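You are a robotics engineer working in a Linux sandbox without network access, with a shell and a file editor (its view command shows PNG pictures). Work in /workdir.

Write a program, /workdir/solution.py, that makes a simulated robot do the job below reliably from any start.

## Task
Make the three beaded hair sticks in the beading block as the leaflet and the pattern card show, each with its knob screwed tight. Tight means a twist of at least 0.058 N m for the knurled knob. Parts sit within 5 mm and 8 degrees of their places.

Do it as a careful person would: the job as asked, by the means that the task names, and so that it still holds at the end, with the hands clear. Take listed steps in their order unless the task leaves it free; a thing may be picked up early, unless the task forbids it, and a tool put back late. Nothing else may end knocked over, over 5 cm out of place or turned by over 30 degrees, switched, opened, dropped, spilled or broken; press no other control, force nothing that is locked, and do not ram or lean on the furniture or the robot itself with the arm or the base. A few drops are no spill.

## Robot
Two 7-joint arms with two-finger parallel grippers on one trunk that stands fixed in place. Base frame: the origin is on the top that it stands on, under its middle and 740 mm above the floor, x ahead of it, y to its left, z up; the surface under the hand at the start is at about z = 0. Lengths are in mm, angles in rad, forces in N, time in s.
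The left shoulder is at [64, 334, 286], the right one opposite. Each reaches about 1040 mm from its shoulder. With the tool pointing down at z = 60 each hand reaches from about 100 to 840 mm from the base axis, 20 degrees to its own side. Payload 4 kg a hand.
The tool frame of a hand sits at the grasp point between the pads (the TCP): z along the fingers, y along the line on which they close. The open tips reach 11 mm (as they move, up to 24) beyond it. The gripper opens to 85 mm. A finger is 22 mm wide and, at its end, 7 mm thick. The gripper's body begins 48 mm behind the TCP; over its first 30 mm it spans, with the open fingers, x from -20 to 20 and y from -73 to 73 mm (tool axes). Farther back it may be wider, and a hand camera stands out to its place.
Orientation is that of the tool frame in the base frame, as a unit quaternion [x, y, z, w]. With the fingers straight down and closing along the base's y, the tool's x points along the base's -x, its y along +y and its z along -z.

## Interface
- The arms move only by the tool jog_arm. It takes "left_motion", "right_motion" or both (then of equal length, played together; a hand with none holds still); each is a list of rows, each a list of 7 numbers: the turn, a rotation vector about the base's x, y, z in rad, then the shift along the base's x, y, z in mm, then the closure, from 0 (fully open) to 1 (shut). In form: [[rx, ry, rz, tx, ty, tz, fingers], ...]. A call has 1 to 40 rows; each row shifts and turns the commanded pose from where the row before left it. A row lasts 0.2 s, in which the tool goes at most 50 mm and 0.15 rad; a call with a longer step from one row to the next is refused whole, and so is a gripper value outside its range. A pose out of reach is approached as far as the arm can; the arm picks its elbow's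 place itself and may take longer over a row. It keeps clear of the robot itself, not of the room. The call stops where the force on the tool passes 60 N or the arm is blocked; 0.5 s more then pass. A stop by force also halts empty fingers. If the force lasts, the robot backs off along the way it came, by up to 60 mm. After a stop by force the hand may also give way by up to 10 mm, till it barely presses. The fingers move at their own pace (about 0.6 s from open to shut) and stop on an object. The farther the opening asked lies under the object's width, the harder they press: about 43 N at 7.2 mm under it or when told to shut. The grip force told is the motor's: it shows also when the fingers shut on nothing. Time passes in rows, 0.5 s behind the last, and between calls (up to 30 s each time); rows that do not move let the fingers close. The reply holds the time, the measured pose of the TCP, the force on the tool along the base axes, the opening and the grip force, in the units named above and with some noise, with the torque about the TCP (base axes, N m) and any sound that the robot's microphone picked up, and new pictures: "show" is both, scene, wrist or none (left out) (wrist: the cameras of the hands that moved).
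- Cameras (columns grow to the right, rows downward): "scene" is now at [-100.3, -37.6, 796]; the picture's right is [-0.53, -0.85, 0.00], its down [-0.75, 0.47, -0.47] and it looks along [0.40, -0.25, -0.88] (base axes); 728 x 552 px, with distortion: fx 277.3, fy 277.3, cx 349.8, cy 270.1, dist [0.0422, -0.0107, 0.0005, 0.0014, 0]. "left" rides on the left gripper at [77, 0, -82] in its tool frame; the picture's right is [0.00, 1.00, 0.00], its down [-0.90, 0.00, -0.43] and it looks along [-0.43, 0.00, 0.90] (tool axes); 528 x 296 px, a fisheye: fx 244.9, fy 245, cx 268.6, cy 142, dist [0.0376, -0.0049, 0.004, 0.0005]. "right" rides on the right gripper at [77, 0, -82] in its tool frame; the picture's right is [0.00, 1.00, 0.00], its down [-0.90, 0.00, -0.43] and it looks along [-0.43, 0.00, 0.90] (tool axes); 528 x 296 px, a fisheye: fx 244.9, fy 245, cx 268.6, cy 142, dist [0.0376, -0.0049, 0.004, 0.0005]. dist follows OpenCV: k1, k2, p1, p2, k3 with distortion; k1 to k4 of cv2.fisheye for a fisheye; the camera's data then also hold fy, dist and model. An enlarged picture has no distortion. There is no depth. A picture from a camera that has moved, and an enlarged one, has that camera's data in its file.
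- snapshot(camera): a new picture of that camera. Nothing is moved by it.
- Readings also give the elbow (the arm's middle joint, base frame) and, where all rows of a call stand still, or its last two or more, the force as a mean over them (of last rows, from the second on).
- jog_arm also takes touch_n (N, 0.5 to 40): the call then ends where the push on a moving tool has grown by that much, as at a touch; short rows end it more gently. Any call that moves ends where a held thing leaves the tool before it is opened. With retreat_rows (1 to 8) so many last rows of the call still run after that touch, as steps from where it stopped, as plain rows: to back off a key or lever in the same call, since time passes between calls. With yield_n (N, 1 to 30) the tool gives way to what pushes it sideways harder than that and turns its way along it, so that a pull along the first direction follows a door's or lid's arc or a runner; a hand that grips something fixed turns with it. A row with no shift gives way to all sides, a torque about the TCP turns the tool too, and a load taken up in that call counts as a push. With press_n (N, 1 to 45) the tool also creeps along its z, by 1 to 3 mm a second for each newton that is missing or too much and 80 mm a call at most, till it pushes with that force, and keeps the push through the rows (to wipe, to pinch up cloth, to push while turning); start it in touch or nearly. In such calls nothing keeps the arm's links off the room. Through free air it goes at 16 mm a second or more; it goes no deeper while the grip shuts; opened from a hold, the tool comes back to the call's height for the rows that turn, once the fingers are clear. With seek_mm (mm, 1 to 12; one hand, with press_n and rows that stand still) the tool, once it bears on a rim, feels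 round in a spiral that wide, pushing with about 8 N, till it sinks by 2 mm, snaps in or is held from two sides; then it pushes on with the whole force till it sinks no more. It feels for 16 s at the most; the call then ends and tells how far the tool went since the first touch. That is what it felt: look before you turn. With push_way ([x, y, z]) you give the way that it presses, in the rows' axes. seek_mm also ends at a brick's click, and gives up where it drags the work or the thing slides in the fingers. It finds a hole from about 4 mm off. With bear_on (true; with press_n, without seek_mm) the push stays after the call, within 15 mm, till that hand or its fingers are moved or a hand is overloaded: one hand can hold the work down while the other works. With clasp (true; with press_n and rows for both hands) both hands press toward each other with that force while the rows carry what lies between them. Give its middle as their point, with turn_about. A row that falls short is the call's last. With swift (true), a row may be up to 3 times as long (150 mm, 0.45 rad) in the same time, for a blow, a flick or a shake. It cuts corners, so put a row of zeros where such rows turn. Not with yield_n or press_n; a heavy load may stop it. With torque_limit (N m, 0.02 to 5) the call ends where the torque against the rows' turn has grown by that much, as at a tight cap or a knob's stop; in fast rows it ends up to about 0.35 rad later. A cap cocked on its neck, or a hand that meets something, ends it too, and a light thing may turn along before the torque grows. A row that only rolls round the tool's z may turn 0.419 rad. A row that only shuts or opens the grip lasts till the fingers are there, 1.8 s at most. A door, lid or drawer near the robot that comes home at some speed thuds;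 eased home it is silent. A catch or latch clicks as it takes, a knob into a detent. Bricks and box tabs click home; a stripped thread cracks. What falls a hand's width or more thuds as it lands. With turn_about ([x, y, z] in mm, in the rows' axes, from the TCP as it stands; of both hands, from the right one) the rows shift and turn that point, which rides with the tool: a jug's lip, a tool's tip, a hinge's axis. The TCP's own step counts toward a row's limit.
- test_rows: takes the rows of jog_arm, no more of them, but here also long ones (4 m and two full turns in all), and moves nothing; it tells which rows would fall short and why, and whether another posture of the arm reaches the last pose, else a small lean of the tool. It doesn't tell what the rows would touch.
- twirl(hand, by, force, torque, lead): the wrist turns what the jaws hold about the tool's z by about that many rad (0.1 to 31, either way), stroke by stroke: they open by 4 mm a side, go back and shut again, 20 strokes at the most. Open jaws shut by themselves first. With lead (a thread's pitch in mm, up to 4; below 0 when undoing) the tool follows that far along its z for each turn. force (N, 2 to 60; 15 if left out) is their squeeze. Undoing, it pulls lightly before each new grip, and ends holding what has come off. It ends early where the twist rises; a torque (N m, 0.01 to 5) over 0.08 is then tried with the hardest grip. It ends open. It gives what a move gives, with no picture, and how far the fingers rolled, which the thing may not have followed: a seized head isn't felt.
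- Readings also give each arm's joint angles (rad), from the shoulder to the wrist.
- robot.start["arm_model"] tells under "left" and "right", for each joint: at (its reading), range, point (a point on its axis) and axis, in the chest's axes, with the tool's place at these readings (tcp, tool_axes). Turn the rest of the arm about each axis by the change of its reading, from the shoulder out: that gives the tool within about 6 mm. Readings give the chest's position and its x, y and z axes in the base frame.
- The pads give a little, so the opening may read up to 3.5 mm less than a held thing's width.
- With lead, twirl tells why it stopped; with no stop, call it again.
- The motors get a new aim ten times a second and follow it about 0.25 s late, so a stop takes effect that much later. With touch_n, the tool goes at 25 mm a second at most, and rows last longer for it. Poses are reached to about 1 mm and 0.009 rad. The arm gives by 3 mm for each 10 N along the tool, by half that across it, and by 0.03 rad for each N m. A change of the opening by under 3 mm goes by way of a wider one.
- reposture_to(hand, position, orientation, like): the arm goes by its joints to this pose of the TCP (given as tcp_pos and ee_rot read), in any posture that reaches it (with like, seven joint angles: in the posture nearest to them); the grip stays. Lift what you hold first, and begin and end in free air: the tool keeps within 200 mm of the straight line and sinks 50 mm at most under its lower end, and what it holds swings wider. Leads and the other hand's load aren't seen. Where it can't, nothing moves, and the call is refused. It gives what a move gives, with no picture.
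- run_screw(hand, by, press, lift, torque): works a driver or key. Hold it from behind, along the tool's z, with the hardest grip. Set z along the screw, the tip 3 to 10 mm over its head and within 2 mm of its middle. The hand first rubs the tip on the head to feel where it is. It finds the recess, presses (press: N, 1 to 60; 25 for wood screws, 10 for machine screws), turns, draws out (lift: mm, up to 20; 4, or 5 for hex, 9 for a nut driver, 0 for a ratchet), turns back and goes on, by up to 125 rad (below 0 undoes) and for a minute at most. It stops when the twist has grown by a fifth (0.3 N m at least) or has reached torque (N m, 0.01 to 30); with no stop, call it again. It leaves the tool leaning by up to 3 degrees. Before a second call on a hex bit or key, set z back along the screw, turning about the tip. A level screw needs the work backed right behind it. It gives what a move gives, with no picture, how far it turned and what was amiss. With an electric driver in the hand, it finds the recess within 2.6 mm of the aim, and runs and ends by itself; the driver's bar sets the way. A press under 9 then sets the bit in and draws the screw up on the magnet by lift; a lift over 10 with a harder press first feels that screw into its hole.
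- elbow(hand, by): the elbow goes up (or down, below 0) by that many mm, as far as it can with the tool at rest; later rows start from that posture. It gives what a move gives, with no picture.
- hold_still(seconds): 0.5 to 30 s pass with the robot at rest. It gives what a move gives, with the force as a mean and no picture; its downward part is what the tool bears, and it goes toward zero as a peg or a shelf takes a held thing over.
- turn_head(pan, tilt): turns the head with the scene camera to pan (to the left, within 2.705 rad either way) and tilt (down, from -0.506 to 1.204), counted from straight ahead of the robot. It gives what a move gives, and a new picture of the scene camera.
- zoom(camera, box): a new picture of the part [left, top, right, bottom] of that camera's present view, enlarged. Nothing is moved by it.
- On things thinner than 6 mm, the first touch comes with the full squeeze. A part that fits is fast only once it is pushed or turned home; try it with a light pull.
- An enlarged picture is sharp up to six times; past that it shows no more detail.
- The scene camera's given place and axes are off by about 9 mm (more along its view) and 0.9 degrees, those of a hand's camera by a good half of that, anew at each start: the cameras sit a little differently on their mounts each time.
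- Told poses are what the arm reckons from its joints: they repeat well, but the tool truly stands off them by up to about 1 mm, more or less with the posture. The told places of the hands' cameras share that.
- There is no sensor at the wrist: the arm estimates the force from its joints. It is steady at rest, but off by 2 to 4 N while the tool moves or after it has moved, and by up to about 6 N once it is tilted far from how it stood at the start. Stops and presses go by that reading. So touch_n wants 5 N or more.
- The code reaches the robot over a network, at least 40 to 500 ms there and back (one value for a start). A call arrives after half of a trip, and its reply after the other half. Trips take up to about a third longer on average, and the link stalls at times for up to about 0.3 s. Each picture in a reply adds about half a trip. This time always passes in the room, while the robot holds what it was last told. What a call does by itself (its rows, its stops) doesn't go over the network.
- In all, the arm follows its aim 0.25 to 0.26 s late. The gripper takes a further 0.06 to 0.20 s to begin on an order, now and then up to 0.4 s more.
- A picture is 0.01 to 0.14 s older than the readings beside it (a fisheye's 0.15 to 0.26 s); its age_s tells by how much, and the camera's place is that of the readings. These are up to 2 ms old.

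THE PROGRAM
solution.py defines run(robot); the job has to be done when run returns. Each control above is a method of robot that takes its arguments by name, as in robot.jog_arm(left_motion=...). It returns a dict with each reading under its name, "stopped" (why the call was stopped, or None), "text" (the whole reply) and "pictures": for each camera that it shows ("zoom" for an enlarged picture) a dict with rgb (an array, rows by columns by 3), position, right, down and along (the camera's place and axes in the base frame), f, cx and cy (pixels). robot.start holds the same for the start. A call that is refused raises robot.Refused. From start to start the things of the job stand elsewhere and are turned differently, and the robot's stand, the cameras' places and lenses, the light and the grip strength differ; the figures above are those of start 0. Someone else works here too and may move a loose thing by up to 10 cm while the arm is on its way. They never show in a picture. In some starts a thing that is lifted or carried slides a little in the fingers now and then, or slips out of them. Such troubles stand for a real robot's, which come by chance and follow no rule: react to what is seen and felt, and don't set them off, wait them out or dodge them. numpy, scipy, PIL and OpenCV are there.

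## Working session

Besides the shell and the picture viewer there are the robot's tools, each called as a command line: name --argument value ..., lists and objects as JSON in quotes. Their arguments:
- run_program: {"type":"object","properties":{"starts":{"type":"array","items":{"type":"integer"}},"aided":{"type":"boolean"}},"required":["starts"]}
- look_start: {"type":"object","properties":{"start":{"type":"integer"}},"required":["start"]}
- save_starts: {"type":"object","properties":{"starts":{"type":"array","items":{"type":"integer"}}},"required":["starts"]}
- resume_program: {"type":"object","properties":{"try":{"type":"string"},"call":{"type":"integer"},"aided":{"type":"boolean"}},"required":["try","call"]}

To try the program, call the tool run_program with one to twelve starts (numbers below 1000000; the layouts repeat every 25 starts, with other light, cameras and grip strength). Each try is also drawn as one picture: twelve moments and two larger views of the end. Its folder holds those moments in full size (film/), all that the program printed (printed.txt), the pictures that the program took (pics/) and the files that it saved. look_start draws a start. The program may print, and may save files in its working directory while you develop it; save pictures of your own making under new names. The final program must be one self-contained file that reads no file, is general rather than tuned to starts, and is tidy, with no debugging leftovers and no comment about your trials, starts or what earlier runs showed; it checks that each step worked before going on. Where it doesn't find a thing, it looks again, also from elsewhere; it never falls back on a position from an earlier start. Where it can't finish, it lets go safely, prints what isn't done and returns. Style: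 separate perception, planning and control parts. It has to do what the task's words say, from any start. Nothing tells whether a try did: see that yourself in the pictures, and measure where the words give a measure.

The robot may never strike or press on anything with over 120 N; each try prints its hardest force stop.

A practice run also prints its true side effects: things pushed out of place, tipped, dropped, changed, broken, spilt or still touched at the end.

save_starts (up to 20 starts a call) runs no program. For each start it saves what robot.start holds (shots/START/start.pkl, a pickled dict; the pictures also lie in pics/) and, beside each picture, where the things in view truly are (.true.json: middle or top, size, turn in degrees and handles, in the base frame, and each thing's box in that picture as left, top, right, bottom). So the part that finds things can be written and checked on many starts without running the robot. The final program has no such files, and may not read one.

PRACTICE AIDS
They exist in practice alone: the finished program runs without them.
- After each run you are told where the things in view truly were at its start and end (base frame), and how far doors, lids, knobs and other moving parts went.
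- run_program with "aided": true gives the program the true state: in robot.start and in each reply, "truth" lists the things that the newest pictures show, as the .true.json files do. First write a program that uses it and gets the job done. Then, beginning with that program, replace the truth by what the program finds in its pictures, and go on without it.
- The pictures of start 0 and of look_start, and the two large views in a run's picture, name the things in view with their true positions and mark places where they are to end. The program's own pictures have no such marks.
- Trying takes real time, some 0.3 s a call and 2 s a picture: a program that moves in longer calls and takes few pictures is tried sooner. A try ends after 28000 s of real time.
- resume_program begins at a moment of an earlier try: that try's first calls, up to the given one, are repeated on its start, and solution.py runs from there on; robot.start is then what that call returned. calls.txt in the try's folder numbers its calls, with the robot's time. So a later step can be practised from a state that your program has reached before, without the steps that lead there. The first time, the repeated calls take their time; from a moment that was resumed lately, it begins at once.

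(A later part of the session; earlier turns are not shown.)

```bash
cd /workdir; cat dev/src/21_moves.py dev/src/30_control.py
```

```text
# ---- The ways of the hands -----------------------------------------------------------

HOVER, NEAR, PUSH = 170.0, 55.0, 45.0
STICK_OPENING = 28.0
ALL_ROUND = np.radians(np.arange(0, 360, 15))


def approach(pose):
    return [backed(pose, HOVER), backed(pose, NEAR), pose]


def plans_to(planner, poses, opening):
    """Plans for any one of the poses."""
    return cheapest_first([(0.0, ([pose], opening)) for pose in poses], planner.plan)


def lean_cost(lean):
    return 0.0 if lean == 0 else 6 + 4 * abs(lean)


def look_plans(planner, place, opening):
    """Plans for a look down at a place, by choice from where the hand can go on to it."""
    def work_out(facing, lean):
        pose = tool_pose(place + 30 * UP, facing, lean)
        way = approach(pose)
        eye = (way[0] @ CAMERA_MOUNT)[:3, 3]
        if not in_plain_sight(eye, place, planner.solids):
            return None
        plan = planner.plan(way, opening)
        if plan is None and (plan := planner.plan(way[:1], opening)):
            plan.cost += 12
        return plan

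    return cheapest_first([(lean_cost(lean), (facing, lean)) for facing in ALL_ROUND[::2]
                           for lean in np.radians([0, 20, -20, 40, -35])], work_out)


def is_upright(pose):
    return tilt_of(pose) < 0.12


def standing_lean(shape, held):
    """The tool's lean at which a held part stands upright, or None if none near a fit lean does that."""
    for x, y, z in [held[:3, 2]] + [-held[:3, 2]] * (not shape.has_top):
        lean = math.atan2(x, -z)
        if abs(y) < 0.2 and deg(-65) < lean < deg(91):
            return lean
    return None


def settling_leans(shape, held):
    """The leans at which a held part settles upright when it is let go.

    Each has a cost, for the part's tilt and for its fall if the fingertips reach the table before it.
    """
    exact, found = standing_lean(shape, held), []
    for short in () if exact is None else np.radians([0, 10, 21]):
        lean = exact - np.sign(exact) * short
        if deg(-50) < lean < deg(70) and (short == 0 or short < abs(exact) - deg(20)):
            x, _, z = held[:3, 3]
            tips = (finger_reach(shape.width) - z) * math.cos(lean) + x * math.sin(lean) + 11 * abs(math.sin(lean))
            rim = shape.height / 2 * math.cos(short) + shape.width / 2 * math.sin(short)
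            found.append((10 * short + max(tips + 0.5 - rim, 0), lean))
    return found


def is_square(shape, held):
    """Whether a held part stands straight in the fingers, with the pads flat on its sides."""
    spin = wrap(azimuth(held[:3, 0]) - math.pi / 2, shape.pitch)
    return abs(held[2, 2]) > 0.995 and (shape.is_round or abs(spin) < 0.05)


def sides_of(shape, pose):
    """From where a part can be taken: a cost, the tool's facing and the width between the pads."""
    if not is_upright(pose):
        across = shape.width if shape is CUBE else 2 * shape.radius
        return [(0, azimuth(pose[:3, 2]) + k * math.pi / 2, width)
                for k, width in enumerate([across, shape.height] * 2) if k % 2 == 0 or tilt_of(pose) > 1.4]
    if shape.is_round:
        return [(0, facing, shape.width) for facing in ALL_ROUND]
    offs = wrap(ALL_ROUND, shape.pitch)
    return [(0 if abs(off) < 0.05 else 12, azimuth(pose[:3, 0]) + math.pi / 2 + facing,
             2 * shape.radius * math.cos(shape.pitch / 2 - abs(off))) for facing, off in zip(ALL_ROUND, offs)]


def grasp_plans(planner, fit):
    """Plans to take a part.  The best hold it square; the next best let it be stood up."""
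    shape, pose = fit.shape, fit.pose
    low = 3.0 * (shape.has_top and is_upright(pose))
    grip_point = carry(pose, (0, 0, -low))

    def purpose_cost(facing, lean):
        if not settling_leans(shape, inverse(tool_pose(grip_point, facing, lean)) @ pose):
            return 40 + lean_cost(lean)
        return lean_cost(lean) if is_upright(pose) else 2 * abs(lean)

    def work_out(facing, lean, roll, width):
        level = tool_pose(grip_point, facing, lean)
        tool = moved(level, turn=roll * level[:3, 0])
        span = width + shape.height * abs(math.sin(roll))

        def gripping(offset, depth):
            return tool @ frame((-offset, 0, depth - finger_reach(width)))

        def held_by(grip):
            return inverse(grip) @ tool @ inverse(level) @ pose

        def is_off_the_floor(grip):
            return planner.hand_gap(grip, span, floors_only=True) >= planner.FAIR_GAP

        grips = []
        for offset in (0, 3.5, -3.5, 7, -7) if lean == 0 else -np.sign(lean) * np.array([3.5, 6, 8]):
            depths = [depth for depth in np.arange(5, -low - 0.1, -0.5) if is_off_the_floor(gripping(offset, depth))]
            grips += [(0.25 * abs(offset) + 0.4 * (5 - depth) - 3 * min(depth, 0) + 0.25 * (12 - play),
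                       gripping(offset, depth), span + play)
                      for depth in depths[:5:4] for play in (12, 7)]
        if not is_upright(pose):
            grips = [(cost + min(settling_leans(shape, held_by(grip)), default=[0])[0], grip, opening)
                     for cost, grip, opening in grips]
        grips = [(cost + planner.tightness(gap), cost, grip, opening) for cost, grip, opening in grips
                 if (gap := planner.hand_gap(grip, opening)) >= planner.LEAST_GAP]
        for _, cost, grip, opening in sorted(grips, key=lambda entry: entry[0])[:2]:
            if plan := planner.plan(approach(grip), opening, held_by(grip)):
                plan.cost += cost
                return plan
        return None

    def is_roomy(facing, lean, roll, width):
        """A quick look at the hand's bulk, before its fingers are placed."""
        level = tool_pose(grip_point, facing, lean)
        return planner.hand_gap(backed(moved(level, turn=roll * level[:3, 0]), 40), width) > -12

    options = [(cost + purpose_cost(facing, lean) + 14 * (roll != 0), (facing, lean, roll, width))
               for cost, facing, width in sides_of(shape, pose) for roll in np.radians([0, 12, -12])
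               for lean in np.radians([0, 12, -12, 25, -25, 36, -35, 48, 58, 68])]
    return cheapest_first(options, lambda *option: work_out(*option) if is_roomy(*option) else None)


def pushing_plans(planner, part):
    """Plans to push a part with the shut fingers, out of a corner or along a side towards open ground."""
    things, radius = planner.solids + planner.floors[1:], part.shape.radius

    def room(way, distance):
        point = part.place + distance * heading(way)
        return min(60, *(solid.distance(point) for solid in things))

    def work_out(way, aside, facing, lean, roll):
        level = tool_pose(part.place + carry(frame((0, 0, 0), heading(way)), (-radius - 16, aside, 0)), facing, lean)
        start = backed(moved(level, turn=roll * level[:3, 0]), finger_reach(0))
        start = moved(start, (planner.FAIR_GAP + 1 - planner.hand_gap(start, 0, floors_only=True)) * UP)
        end = moved(start, (PUSH + 6) * heading(way))
        if planner.hand_gap([start, end], 0) < planner.LEAST_GAP:
            return None
        return planner.plan([*approach(start), end], 0)

    ways = [(-0.5 * room(way, PUSH) - 0.2 * room(way, 3 * PUSH), way) for way in ALL_ROUND
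            if min(room(way, distance) for distance in np.linspace(5, PUSH, 8)) > min(radius, room(way, 0) - 1)]
    return cheapest_first([(cost + abs(aside) + 6 * abs(lean) + 8 * abs(roll), (way, aside, facing, lean, roll))
                           for cost, way in ways for aside in (0, 6, -6) for facing in ALL_ROUND[::2]
                           for lean in np.radians([0, 25, -25, 50]) for roll in np.radians([0, 30, -30])], work_out)


def free_spots(bench, planner, taker, near):
    """Bare places on the table, each with a cost, that one arm reaches and from which `taker` lifts straight up."""
    spots = grid(bench.block, (-60, 420), (-190, 130), 10).reshape(-1, 3)
    gaps = np.min([solid.distance(spots + height * UP) - room for solid in planner.solids + planner.floors[1:]
                   for height, room in ((10, 0), (150, 30))], axis=0)
    own, other = (norm((spots - arm.shoulder)[:, :2], axis=1) for arm in (planner.arm, taker))
    costs = (0.3 * np.maximum(70 - gaps, 0) + 0.1 * np.abs(np.clip(other, 320, 580) - other)
             + 0.2 * np.maximum(own - 760, 0) + 0.005 * norm(spots - near, axis=1))
    chosen = []
    for k in np.argsort(costs):
        if len(chosen) < 6 and gaps[k] > 22 and all(apart(spots[k], spot) > 40 for _, spot in chosen):
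            chosen.append((costs[k], spots[k]))
    return chosen


def laying_plans(planner, spots, shape, held, present, opening):
    """Plans to put a held part down at one of the spots: upright, or else with the tool's `present` lean."""
    def work_out(spot, facing, lean):
        tool = tool_pose(spot, facing, lean)
        axis = abs((tool @ held)[2, 2])
        height = shape.height / 2 * axis + shape.width / 2 * math.sqrt(max(1 - axis ** 2, 0))
        tool = moved(tool, spot + (height + 0.5) * UP - carry(tool, held[:3, 3]))
        fall = max(planner.FAIR_GAP - 0.5 - planner.hand_gap(tool, shape.width, floors_only=True), 0)
        if fall > 14:
            return None
        return planner.plan([moved(tool, (fall + rise) * UP) for rise in (110, 15, 0)], opening, held)

    leans = [(60.0, present), *settling_leans(shape, held)]
    return cheapest_first([(cost + lean_price, (spot, facing, lean)) for cost, spot in spots
                           for facing in ALL_ROUND[::2] for lean_price, lean in leans], work_out)


CLEARANCE = 27.0


def over_pin(shape, held, facing, tip, rise):
    """The tool pose that has a held part upright, with its underside `rise` above a pin's tip."""
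    tool = tool_pose(tip, facing, standing_lean(shape, held))
    return moved(tool, tip + (rise + shape.height / 2) * UP - carry(tool, held[:3, 3]))


def threading_plans(planner, bench, stack, shape, held, opening):
    """Plans to bring a held part down a pin.  Faceted beads are turned as the leaflet shows them."""
    row = azimuth(bench.block[:3, 0])
    facings = ALL_ROUND if shape.is_round else row + (shape is CUBE) * math.pi / 4 + shape.pitch * np.arange(shape.sides)

    def work_out(facing, depth):
        plan = planner.plan([over_pin(shape, held, facing, stack.tip, rise)
                             for rise in (CLEARANCE + 35, CLEARANCE, -depth)], opening, held)
        if plan and shape is KNOB:
            plan.cost += 2 * abs(plan.joints[-1, 6] - 1.0)
        return plan

    depths = [THREAD_RUN + 3] if shape is KNOB else np.arange(stack.bare + 4, 12, -8)
    return cheapest_first([(3.0 * k, (facing, depth)) for facing in facings for k, depth in enumerate(depths)], work_out)


def stick_grasp_plans(planner, stick, standing_cost):
    """Plans to take a lying stick by its collar.  `standing_cost` tells how a grip suits what follows."""
    def work_out(roll, lean):
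        tool = moved(tool_pose(stick[:3, 3], azimuth(stick[:3, 2]), lean), turn=roll * stick[:3, 2])
        for depth in np.arange(8, -0.1, -1):
            grip = tool @ frame((5, 0, depth - finger_reach(2 * COLLAR)))
            if planner.hand_gap(grip, STICK_OPENING, floors_only=True) >= planner.FAIR_GAP + 0.5:
                plan = planner.plan(approach(grip), STICK_OPENING, inverse(grip) @ stick)
                if plan is None or standing_cost(lean) is None:
                    return None
                plan.cost += standing_cost(lean)
                return plan
        return None

    return cheapest_first([(3 * abs(roll) + 6 * abs(lean + deg(20)), (roll, lean))
                           for roll in np.radians([0, 12, -12, 22, -22, 32, -32])
                           for lean in np.radians([0, -10, -20, -30, 12])], work_out)


def over_hole(held, facing, hole, rise):
    """The tool pose that has a held stick upright, with its point `rise` above a hole."""
    fingers = np.cross(held[:3, 2], np.cross(UP, held[:3, 2]))
    return frame(hole + (rise - POINT) * UP, heading(facing)) @ inverse(frame(held[:3, 3], fingers, held[:3, 2]))


def standing_plans(planner, hole, held):
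    """Plans to put a held stick into a hole, to draw the open hand away and to raise it."""
    def work_out(facing):
        way = [over_hole(held, facing, hole, rise) for rise in (75, 18, -HOLE_DEPTH - 2)]
        return planner.plan(way + [moved(way[-1], rise * UP - 30 * heading(facing)) for rise in (10, 125)],
                            STICK_OPENING, held)

    return cheapest_first([(0.0, (facing,)) for facing in np.radians(np.arange(0, 360, 7.5))], work_out)


def holding_plans(planner, stack, behind):
    """Plans to hold a standing stick by its shaft, from about the azimuth `behind`.

    The hand lies so flat, with its camera below, that the other one can turn above it.
    """
    def work_out(facing, lean):
        grip = backed(tool_pose(stack.hole + 30 * UP, facing, lean), 8)
        near = backed(grip, 32)
        return planner.plan([moved(near, 45 * heading(facing) + 150 * UP), near, grip], STICK_OPENING)

    return cheapest_first([(abs(turn) + 4 * abs(lean + deg(48)), (behind + turn, lean))
                           for turn in np.radians(np.arange(-75, 76, 7.5)) for lean in np.radians([-45, -48, -52])], work_out)


# ======================================================================================
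# Control
# ======================================================================================

class Blocked(Trouble):
    """The robot will not go a planned way."""


class Hand:
    """One arm with its gripper and its camera."""
    WIDEST = 85.0

    def __init__(self, robot, side):
        self.robot, self.side = robot, side
        self.arm = Arm(robot.start, side)
        self.closure = 0.0
        self.load = None
        self.strain = np.zeros(3)
        self._read(robot.start)
        self.aim = self.pose
        self.seat = np.eye(4)
        self.lens = robot.start["pictures"][side]

    def _read(self, reply):
        self.pose = np.eye(4)
        self.pose[:3, :3] = Rotation.from_quat(reply[f"{self.side}_ee_rot"]).as_matrix()
        self.pose[:3, 3] = reply[f"{self.side}_tcp_pos"]
        self.joints = np.array(reply[f"{self.side}_joint angles"])
        self.opening = reply[f"{self.side}_opening"]
        self.force, self.squeeze = np.array(reply[f"{self.side}_ft_force"]), reply[f"{self.side}_grasp_force"]
        self.settled = False
        return reply["stopped"]

    def solids(self):
        """The arm as it stands, for the other one to keep clear of."""
        solids = [*self.arm.column(), *self.arm.links(self.joints), *hand_boxes(self.pose, self.opening)]
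        if self.load is not None:
            solids.append(Box(self.pose @ self.load.pose, self.load.half, self.load.pad))
        return solids

    # ---- Moving ----

    def rows_to(self, goals, step, turn=0.14):
        poses = [self.aim]
        for goal in goals:
            poses += between(poses[-1], goal, step, turn)
        return [[*turn, *shift, self.closure] for shift, turn in map(step_between, poses, poses[1:])]

    def jog(self, rows, **options):
        """Play rows, and give the reason if they were stopped."""
        rows = np.array(rows, float)
        stopped = self._read(self.robot.jog_arm(**{f"{self.side}_motion": rows.tolist()}, **options))
        self.closure, passed = rows[-1, 6], [self.aim]
        for row in rows:
            passed.append(moved(passed[-1], row[3:6], row[:3]))
        self.aim = passed[-1]
        shift, turn = step_between(self.aim, self.pose)
        if stopped or norm(shift) > 2.5 or norm(turn) > 0.03:
            self.aim = self.pose
        return stopped

    def glide(self, *goals, step=45.0):
        """Straight through free air."""
        rows = self.rows_to(goals, step)
        for first in range(0, len(rows), 40):
            if stopped := self.jog(rows[first:first + 40]):
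                raise Trouble(f"the {self.side} hand was stopped: {stopped}")
        if norm(self.pose[:3, 3] - goals[-1][:3, 3]) > 5:
            raise Blocked(f"the {self.side} hand fell short")

    def line_up(self, goal):
        """Straight to a pose, and once more by what is still missing."""
        self.glide(goal, goal, goal, step=12)
        missing = goal[:3, 3] - self.pose[:3, 3]
        if norm(missing[:2]) > 0.45:
            self.glide(moved(self.aim, 0.7 * at_height(missing, 0)))

    def feel_to(self, goal, step, force):
        """Straight on until the tool touches something; give how much of the way is left."""
        start = self.aim
        way = goal[:3, 3] - start[:3, 3]
        stopped = self.jog(self.rows_to([goal], max(step, norm(way) / 39)), touch_n=force)
        left = (goal[:3, 3] - self.pose[:3, 3]) @ unit(way)
        if stopped and "row's line" in stopped:
            self.aim = moved(goal, -left * unit(way))
        self.check_load()
        return left

    def bear(self, force):
        """Press what is held to the side, in small steps, until it resists with that much more force."""
        aim, way, still = self.aim, self.aim[:3, 1], [0, 0, 0, 0, 0, 0, self.closure]
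        self.wait()
        before = self.force
        while (before - self.force) @ way < force and norm(self.strain) < 20:
            self.strain = self.strain + 1.5 * way
            if self.jog([[0, 0, 0, *(1.5 * way), self.closure], still, still]):
                self.strain = np.zeros(3)
                raise Trouble(f"the {self.side} hand was stopped")
        self.aim = aim

    def ease(self):
        """Take back all that `bear` has pressed."""
        aim, back, self.strain = self.aim, -self.strain, np.zeros(3)
        if back.any() and not self.jog([[0, 0, 0, *(back / 6), self.closure]] * 6):
            self.aim = aim

    def can_go(self, way):
        rows = np.array(self.rows_to(way, 1000, 3)).tolist()
        return "short" not in self.robot.test_rows(**{f"{self.side}_motion": rows})["text"]

    def swing(self, joints, goal=None, splits=3):
        """By the joints to a posture.  With a load the robot may refuse a long swing, and take it in halves."""
        goal = self.arm.place(joints)[2][0] if goal is None else goal
        try:
            stopped = self._read(self.robot.reposture_to(
                hand=self.side, position=goal[:3, 3].tolist(), like=joints.tolist(),
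                orientation=Rotation.from_matrix(goal[:3, :3]).as_quat().tolist()))
        except self.robot.Refused as refusal:
            if self.load is None or not splits:
                raise Blocked(f"the {self.side} arm finds no way: {refusal}") from refusal
            self.swing((self.joints + joints) / 2, splits=splits - 1)
            self.swing(joints, goal, splits - 1)
            return
        self.aim = self.pose if stopped else goal
        if stopped:
            raise Trouble(f"the {self.side} hand was stopped: {stopped}")

    # ---- Gripping ----

    def closure_for(self, opening):
        return 1 - min(opening, self.WIDEST) / self.WIDEST

    def open_to(self, opening):
        if abs(self.closure_for(opening) - self.closure) * self.WIDEST > 0.5:
            self.jog([[0, 0, 0, 0, 0, 0, self.closure_for(opening)]])
        self.load = None

    def grip(self, least, most):
        """Shut the fingers, and tell whether they stopped on something of that width."""
        self.jog([[0, 0, 0, 0, 0, 0, 1]])
        return least - 3.5 < self.opening < most + 1.5

    def check_load(self):
        if self.load is not None and self.opening < 3:
            self.load = None
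            raise Trouble(f"something slipped out of the {self.side} hand")

    def twirl(self, **arguments):
        """Turn what is between the fingers stroke by stroke, and give the reason if that ended early."""
        stopped = self._read(self.robot.twirl(hand=self.side, **arguments))
        self.aim, self.closure = self.pose, self.closure_for(self.opening)
        return stopped

    def wait(self):
        self._read(self.robot.hold_still(seconds=0.5))
        self.settled = True

    # ---- Looking ----

    def _picture(self, control, name, **arguments):
        if not self.settled:
            self.wait()
        return View(control(camera=self.side, **arguments)["pictures"][name], self.seat)

    def look(self):
        return self._picture(self.robot.snapshot, self.side)

    def enlarge(self, centre, side):
        size = np.array(self.lens["rgb"].shape[1::-1])
        side = int(np.clip(side, size[0] / 6, size[1]))
        corner = np.clip(np.subtract(centre, side / 2), 0, size - side).astype(int)
        return self._picture(self.robot.zoom, "zoom", box=[*corner.tolist(), *(corner + side).tolist()])

    def close_up(self, points, margin):
        """An enlarged view of the points, with a margin in mm around them.

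        Its place is reckoned from the tool's, so that what it shows is true relative to the fingers.
        """
        camera = Camera(self.lens, self.seat, self.pose @ CAMERA_MOUNT)
        points = np.atleast_2d(points)
        pixels, spare = camera.project(points), margin * np.array([[camera.scale(point)] for point in points])
        low, high = (pixels - spare).min(0), (pixels + spare).max(0)
        view = self.enlarge((low + high) / 2, max(high - low))
        view.told = moved(view.told, (self.pose - view.told @ inverse(CAMERA_MOUNT))[:3, 3])
        return view

    def scan(self):
        """The wide view, and its upper middle enlarged in two halves."""
        height, width = self.lens["rgb"].shape[:2]
        return [self.look(), *(self.enlarge((width * part, 0), 0.64 * height) for part in (0.34, 0.66))]


class Station:
    """The robot at its bench: it takes either hand along planned ways, clear of all that is known."""

    def __init__(self, robot):
        self.robot = robot
        self.left, self.right = Hand(robot, "left"), Hand(robot, "right")
        self.bench = None
        self.shunned = []

    def planner(self, hand, but=None):
        """A planner for which all is in the way but one thing."""
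        bench, other = self.bench, self.left if hand is self.right else self.right
        behind = carry(inverse(bench.block), self.left.arm.shoulder)[1] + 120
        walls = [Box.spanning(bench.block, (-1500, behind, 0), (1500, 1500, 2000)),
                 Box.spanning(bench.block, (bench.SPAN[0][1] + 10, -1500, 0), (1500, 1500, 2000))]
        solids = [*bench.obstacles(but), *HEAD_STAND, *walls, *hand.arm.column(), *other.solids()]
        floors = [bench.table()]
        if bench.mat:
            is_beside = isinstance(but, Part) and bench.mat.inside(but.place) < -but.shape.radius - 1
            (solids if is_beside else floors).append(bench.mat.box)
        return Planner(hand.arm, hand.joints, solids, floors)

    def shun(self, plan):
        """Keep from trying the like of a plan that has just failed."""
        self.shunned.append(plan.way[-1])

    def is_shunned(self, plan):
        steps = (step_between(pose, plan.way[-1]) for pose in self.shunned)
        return any(norm(shift) < 25 and norm(turn) < 0.3 for shift, turn in steps)

    def reach(self, hand, plans, stage=0, but=None):
        """Take a hand to that stage of the first plan which the robot accepts, and give the plan."""
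        for plan in itertools.islice(itertools.filterfalse(self.is_shunned, plans), 8):
            try:
                self._enter(hand, plan, stage, but)
                return plan
            except Blocked:
                hand.check_load()
        raise Blocked(f"the {hand.side} hand has no way to where it is needed")

    def _enter(self, hand, plan, stage, but):
        opening = hand.opening if hand.load else max(hand.opening, plan.opening)
        first = stage
        if not self.planner(hand, but).is_straight_on(hand.aim, plan.way[stage], plan.joints[stage], opening, hand.load):
            route = self.planner(hand).route(plan.joints[0], hand.opening, hand.load)
            if route is None:
                raise Blocked("no route")
            for joints in route[:-1]:
                hand.swing(joints)
            hand.swing(route[-1], plan.way[0])
            first = 1
        if plan.way[first:] and not hand.can_go(plan.way[first:]):
            raise Blocked("out of reach")
        if hand.load is None:
            hand.open_to(plan.opening)
        if first <= stage:
            hand.glide(*plan.way[first:stage + 1])
        hand.check_load()

    def go_to(self, hand, *stations, opening=Hand.WIDEST):
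        """Take a hand to one of some stations, each given as for Bench.pose; tell whether it got there."""
        poses = [self.bench.pose(*station) for station in stations]
        if any(np.allclose(pose, hand.aim, atol=0.01) for pose in poses):
            return True
        try:
            self.reach(hand, plans_to(self.planner(hand), poses, opening))
        except Blocked:
            return False
        return True
```

```bash
cd /workdir; cat dev/src/40_survey.py dev/src/41_job.py
```

```text
# ======================================================================================
# The job
# ======================================================================================

class Survey:
    """Looks the bench over.  Its stations are tool poses about the block: x, y, z, facing, lean."""
    BOARD_STATIONS = [(370, -90, 340, -90, -20), (190, -90, 340, -90, -20), (10, -90, 340, -90, -20)]
    TABLE_STATIONS = [(20, -150, 330, -90), (370, -150, 330, -90), (370, 20, 330, 90), (20, 20, 330, 90)]
    STICK_STATION = (-130, 10, 330, 0)
    HOLE_STATIONS = {"right": [(10, 0, 200, 90), (0, 0, 130, 90), (20, 0, 150, 0), (10, -10, 130, -80),
                               (20, -30, 200, -80)],
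                     "left": [(-60, 10, 190, -55), (-60, 10, 170, 0, 20), (-40, 0, 130, 0, 45), (-30, 10, 150, 55, 10)]}
    SHIFTS = [(0, 0, 0), (60, -30, 20), (-50, -50, 40)]
    REST = {"left": [(-380, 290, 430, 0), (-450, 250, 450, 0)],
            "right": [(90, -150, 200, -90, -35), (120, -150, 240, -90, -30)]}

    def __init__(self, station):
        self.station = station
        self.left, self.right = station.left, station.right
        self.shifts = itertools.cycle(self.SHIFTS)

    @property
    def bench(self):
        return self.station.bench

    def visit(self, hand, stations, shift=(0, 0, 0)):
        """Go to each station that can be reached, and pause there."""
        for station in stations:
            if self.station.go_to(hand, (*np.add(station[:3], shift), *station[3:])):
                yield station

    def rest(self, hand):
        if not self.station.go_to(hand, *self.REST[hand.side], opening=60):
            raise Trouble(f"the {hand.side} hand cannot get out of the way")

    def run(self):
        """Find everything, and read the pattern."""
        self.station.bench = bench = Bench(self.find_block())
        for hand in (self.left, self.right):
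            hand.glide(moved(hand.aim, np.clip(380 - hand.aim[2, 3], 0, 80) * UP))
        self.rest(self.left)
        board_views = self.find_boards()
        views = [view for _ in self.visit(self.right, self.TABLE_STATIONS) for view in self.right.scan()]
        wide_views = [view for view in board_views + views if view.fisheye]
        bench.block = self.calibrate(self.right, wide_views, doubt=20)
        if len(boards := find_boards(board_views)) == 2:
            bench.boards = boards
        holes = carry(bench.block, HOLES if numbered_forwards(wide_views, bench.block) else HOLES[::-1])
        bench.stacks = [Stack(at_height(hole, BLOCK_SIZE[2]), wanted)
                        for hole, wanted in zip(holes, self.read_card(board_views))]
        self.rest(self.right)
        stick_views = [self.left.look() for _ in self.visit(self.left, [self.STICK_STATION])]
        self.calibrate(self.left, stick_views, doubt=0.7)
        self.note_sticks(stick_views + views)
        bench.cradle = [stick.cradle() for stick in bench.sticks]
        self.note_parts(views)

    def find_block(self):
        robot, ahead = self.station.robot, (400, -100)
        pictures = itertools.chain(
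            robot.start["pictures"].values(),
            (robot.turn_head(pan=pan, tilt=tilt)["pictures"]["scene"] for tilt in (1.1, 0.8) for pan in (-0.8, -0.2, 0.4)))
        for picture in pictures:
            if (block := find_block(View(picture, np.eye(4)), ahead, 650)) is not None:
                return block
        raise Trouble("the beading block is not to be seen")

    def find_boards(self):
        views = []
        for shift in self.SHIFTS:
            views += [self.right.look() for _ in self.visit(self.right, self.BOARD_STATIONS[::-1], shift)]
            self.bench.boards = find_boards(views)
            if len(self.bench.boards) == 2:
                return views
        raise Trouble("the leaflet and the pattern card are not both to be seen")

    def read_card(self, views):
        for shift in [*self.SHIFTS, None]:
            if pattern := find_pattern(views, self.bench.boards):
                return pattern
            if shift:
                views = [view for _ in self.visit(self.right, self.BOARD_STATIONS, shift) for view in self.right.scan()]
        raise Trouble("the pattern card cannot be read")

    def calibrate(self, hand, far_views, doubt):
        """Find how the hand's camera sits, from the block's holes; give the block's frame."""
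        bench, views = self.bench, []
        if doubt > 1 and (block := find_block(far_views[-1], bench.block[:3, 3], 170)) is not None:
            bench.block = block
        for shift in self.SHIFTS:
            views += [hand.look() for _ in self.visit(hand, self.HOLE_STATIONS[hand.side], np.multiply(shift, 0.4))]
            if (block := calibrate(far_views + views, bench.block, doubt)) is not None:
                return block
        raise Trouble(f"the {hand.side} camera does not make out the block's holes")

    def note_sticks(self, views):
        bench, views = self.bench, [view for view in views if view.fisheye]
        solids = [board.box() for board in bench.boards] + [box for stack in bench.stacks for box in stack.solids()]
        bench.sticks = []
        for view in views:
            if len(bench.sticks) < sum(not stack.standing for stack in bench.stacks):
                bench.sticks += [stick for stick in spot_sticks(view, views, bench.area(2), solids)
                                 if not any(map(stick.is_near, bench.sticks))]

    def hiding_things(self):
        return [*self.bench.tall_things(), *HEAD_STAND, *self.left.arm.column(), *self.right.arm.column()]

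    def note_parts(self, views):
        bench = self.bench
        bench.mat = bench.mat or find_mat([view for view in views if view.fisheye], bench.area(1.5))
        parts = spot_parts(views, bench.area(1.5), self.hiding_things(), bench.mat)
        bench.parts = [part for part in parts if part.votes > 1 or part.is_sure]

    def note_parts_around(self, views, place, reach):
        area = grid(frame(at_height(place, 0)), (-reach, reach), (-reach, reach), 1.5)
        self.bench.note(part for part in spot_parts(views, area, self.hiding_things(), self.bench.mat)
                        if part.is_sure or part.votes > 1)

    def search(self):
        """Look the whole table over again, from other places each time."""
        shift = next(self.shifts)
        views = [view for _ in self.visit(self.right, self.TABLE_STATIONS, shift) for view in self.right.scan()]
        self.note_sticks(views)
        self.note_parts(views)


def persist(station, step, tries):
    """Do a step, and again in other ways for as long as it runs into trouble."""
    station.shunned.clear()
    for attempt in range(1, tries + 1):
        try:
            return step()
        except Trouble as trouble:
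            if attempt == tries:
                raise
            print(f"trying again: {trouble}")
            for hand in (station.left, station.right):
                if hand.load is not None:
                    hand.wait()
                    hand.load = hand.load if hand.opening > 3 else None
    return None


def pick_up(station, hand, plan, widths, load):
    """From the near stage of a plan: go in, grip, and come out again.  Gives the thing's pose in the tool."""
    hover, near, grip = plan.way
    try:
        short = hand.feel_to(grip, 5, 8)
        if short > 2.5:
            short = hand.feel_to(grip, 2, 6)
        if short > 2.5:
            station.shun(plan)
            raise Trouble("something is in the way of the fingers")
        if not hand.grip(*widths):
            hand.open_to(plan.opening)
            raise Trouble("the fingers did not shut on what they went for")
        off = carry(inverse(hand.pose), grip[:3, 3]) * (1, 0, 1)
        hand.load = load
        return moved(plan.held, off)
    finally:
        hand.glide(near, hover, step=30)


class Sticks:
    """The left hand's work: it takes a stick by the collar and stands it in a hole."""

    def __init__(self, station, survey):
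        self.station, self.survey, self.hand = station, survey, station.left
        self.held = self.taken_from = None

    def stand(self, stack):
        if self.hand.load is None:
            self.take(stack)
        self.insert(stack)

    def choose(self):
        """The middle stick first, which makes room for the hand; then the one by the right arm."""
        bench = self.station.bench
        if not bench.sticks:
            self.survey.rest(self.hand)
            self.survey.search()
            self.survey.rest(self.station.right)
        if not bench.sticks:
            raise Trouble("no stick is to be seen")
        row = sorted(bench.sticks, key=lambda stick: apart(stick.pose[:3, 3], self.station.right.arm.shoulder))
        return row[1 if len(row) > 2 else 0]

    def take(self, stack):
        station, hand, stick = self.station, self.hand, self.choose()
        inserting = station.planner(hand, stick)

        @functools.lru_cache(maxsize=None)
        def standing_cost(lean):
            held = frame((-5, 0, 16), (0, 1, 0), (math.cos(lean), 0, math.sin(lean)))
            return next((plan.cost for plan in standing_plans(inserting, stack.hole, held)), None)

        def plans(rise=0.0):
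            return stick_grasp_plans(station.planner(hand, stick), moved(stick.pose, rise * UP), standing_cost)

        views = []
        for stage, rise in enumerate((max(20 - stick.pose[2, 3], 0), 0)):
            station.reach(hand, plans(rise), stage, stick)
            views.append(hand.close_up(carry(stick.pose, [(0, 0, POINT * (1 - 0.6 * stage)), (0, 0, TIP)]), 15))
            if (pose := measure_stick(stick, views)) is None:
                station.bench.sticks.remove(stick)
                raise Trouble("the stick is not where it was")
            stick.pose, stick.seen_from = pose, views[-1].eye
        plan = station.reach(hand, plans(), 1, stick)
        try:
            self.held = pick_up(station, hand, plan, (2 * COLLAR, 2 * COLLAR), stick_box(plan.held))
        finally:
            if hand.load is not None:
                station.bench.sticks.remove(stick)
                self.taken_from = stick.pose

    def insert(self, stack):
        station, hand = self.station, self.hand
        self.survey.rest(station.right)
        for nudge in [(0, 0, 0), (0, 0, 0), (3, 0, 0), (-3, 0, 0), (0, 3, 0), (0, -3, 0)]:
            station.reach(hand, standing_plans(station.planner(hand), stack.hole, self.held), 1)
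            self.measure()
            plan = station.reach(hand, standing_plans(station.planner(hand), stack.hole + nudge, self.held), 1)
            _, above, seated, *away = plan.way
            try:
                left = hand.feel_to(moved(seated, 10 * UP), 3.5, 10) + 10
                if left < HOLE_DEPTH - 15:
                    left = hand.feel_to(seated, 1.5, 10)
                if left < 7:
                    hand.open_to(plan.opening)
                    stack.standing = True
                    hand.glide(*away, step=25)
                    return
            finally:
                if not stack.standing:
                    hand.glide(above, step=20)
        raise Trouble("the stick does not go into its hole")

    def measure(self):
        """Find how the stick sits in the fingers, from the hand's own camera and from the side."""
        hand = self.hand
        own = hand.look()
        ends = carry(hand.pose @ self.held, [(0, 0, POINT), (0, 0, TIP)])
        fit = measure_held_stick(self.held, hand.pose, [own, self.station.right.close_up(ends, 25)])
        if fit.quality > 0.25:
            self.held, hand.load = fit.pose, stick_box(fit.pose)

    def put_back(self):
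        grip = moved(self.taken_from @ inverse(self.held), UP)
        plan = self.station.planner(self.hand, None).plan(approach(grip)[:2], STICK_OPENING)
        self.station.reach(self.hand, filter(None, [plan]), 1)
        self.hand.feel_to(grip, 3, 8)
        self.hand.open_to(STICK_OPENING)
        self.hand.glide(plan.way[0])


class Picker:
    """A hand's work on the table: it takes a bead or a knob, stands it on a free spot, or pushes it."""

    def __init__(self, station, survey, hand):
        self.station, self.survey, self.hand = station, survey, hand
        self.colour = self.held = None

    @property
    def shape(self):
        return KIT[self.colour]

    def examine(self, part, plan, views):
        """Add a close view of a part, and bring its pose up to date."""
        bench, wanted = self.station.bench, part.colour
        views.append(self.hand.close_up(part.place, 25))
        found = measure_part(part, views, bench.mat)
        if found is None:
            bench.forget(part)
            self.hand.glide(plan.way[0])
            self.survey.note_parts_around([self.hand.look(), self.hand.close_up(part.place, 125)], part.place, 140)
            if any(apart(other.place, part.place) < 8 for other in bench.parts):
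                self.station.shun(plan)
            raise Trouble(f"the {wanted} part is not where it was")
        part.colour, part.fit = found
        part.place = part.fit.place
        self.survey.note_parts_around(views[-1:], part.place, 60)
        if part.colour != wanted:
            raise Trouble(f"the part is {part.colour}, not {wanted}")

    def take(self, part):
        """Pick a part up, and tell whether it stood upright and is held square."""
        station, hand, views = self.station, self.hand, []
        plan = station.reach(hand, look_plans(station.planner(hand, part), part.place, 28.0), 0, part)
        for _ in range(2):
            self.examine(part, plan, views)
            plan = station.reach(hand, grasp_plans(station.planner(hand, part), part.fit), 1, part)
        shape, centre = part.shape, plan.held[:3, 3]
        load = Box.rod(centre - UP, centre + UP, shape.radius)
        try:
            self.held = pick_up(station, hand, plan, (min(shape.width, plan.opening - 12), plan.opening - 7), load)
            self.colour = part.colour
        finally:
            if hand.load is not None:
                station.bench.forget(part)
        return is_upright(part.fit.pose) and plan.way[-1][2, 2] < -0.995 and is_square(shape, self.held)

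    def put_down(self):
        station, hand = self.station, self.hand
        if hand.load is None:
            return
        planner = station.planner(hand)
        spots = free_spots(station.bench, planner, station.right.arm, hand.pose[:3, 3])
        lean = math.atan2(hand.pose[2, 0], -hand.pose[2, 2])
        plan = station.reach(hand, laying_plans(planner, spots, self.shape, self.held, lean, hand.opening + 12), 1)
        try:
            if hand.feel_to(plan.way[2], 2, 6) > 2.5:
                hand.feel_to(moved(plan.way[2], UP), 1, 8)
            hand.open_to(plan.opening)
            station.bench.parts.append(Part(self.colour, carry(hand.pose, self.held[:3, 3]), votes=100))
        finally:
            hand.glide(plan.way[0], step=25)

    def push(self, part):
        """Push a part to where the fingers have more room round it."""
        station, hand = self.station, self.hand
        plan = station.reach(hand, pushing_plans(station.planner(hand, part), part), 1, part)
        hover, near, start, end = plan.way
        station.shun(plan)
        if hand.feel_to(start, 5, 8) < 2.5:
            pushed = max(PUSH - hand.feel_to(end, 3, 8), 0)
            part.place, part.fit = part.place + pushed * unit(step_between(start, end)[0]), None
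            hand.glide(start, step=20)
        hand.glide(near, hover, step=30)


class Supply:
    """Gets a bead or a knob into the right hand so that it stands upright in the fingers.

    A part that lies, leans or can be taken only at a slant is first stood on a free spot;
    the left hand does that for one which the right hand cannot get at.  One that neither
    hand can grip is pushed out of its corner.
    """

    def __init__(self, station, survey):
        self.station, self.survey = station, survey
        self.picker, self.helper = Picker(station, survey, station.right), Picker(station, survey, station.left)

    def fetch(self, colour):
        for _ in range(6):
            if self.go_for(colour):
                return
        raise Trouble(f"a {colour} part will not stand upright")

    def go_for(self, colour):
        """Work on a part by the first means for which there is room; tell whether it is now ready in the hand."""
        for means, picker in itertools.product((Picker.take, Picker.push), (self.picker, self.helper)):
            other = self.helper if picker is self.picker else self.picker
            other.put_down()
            self.survey.rest(other.hand)
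            picker.put_down()
            part = self.choose(colour)
            try:
                return means(picker, part) and picker is self.picker
            except Blocked:
                pass
        self.station.bench.forget(part)
        raise Trouble(f"neither hand can get at the {colour} part")

    def choose(self, colour):
        bench = self.station.bench
        if all(part.colour != colour for part in bench.parts):
            self.survey.search()
        same = [part for part in bench.parts if alike(part.colour, colour) and (part.colour == colour or not part.fit)]
        if not same:
            raise Trouble(f"no {colour} part is to be seen")
        return max(same, key=lambda part: (part.colour == colour, part.votes))
```

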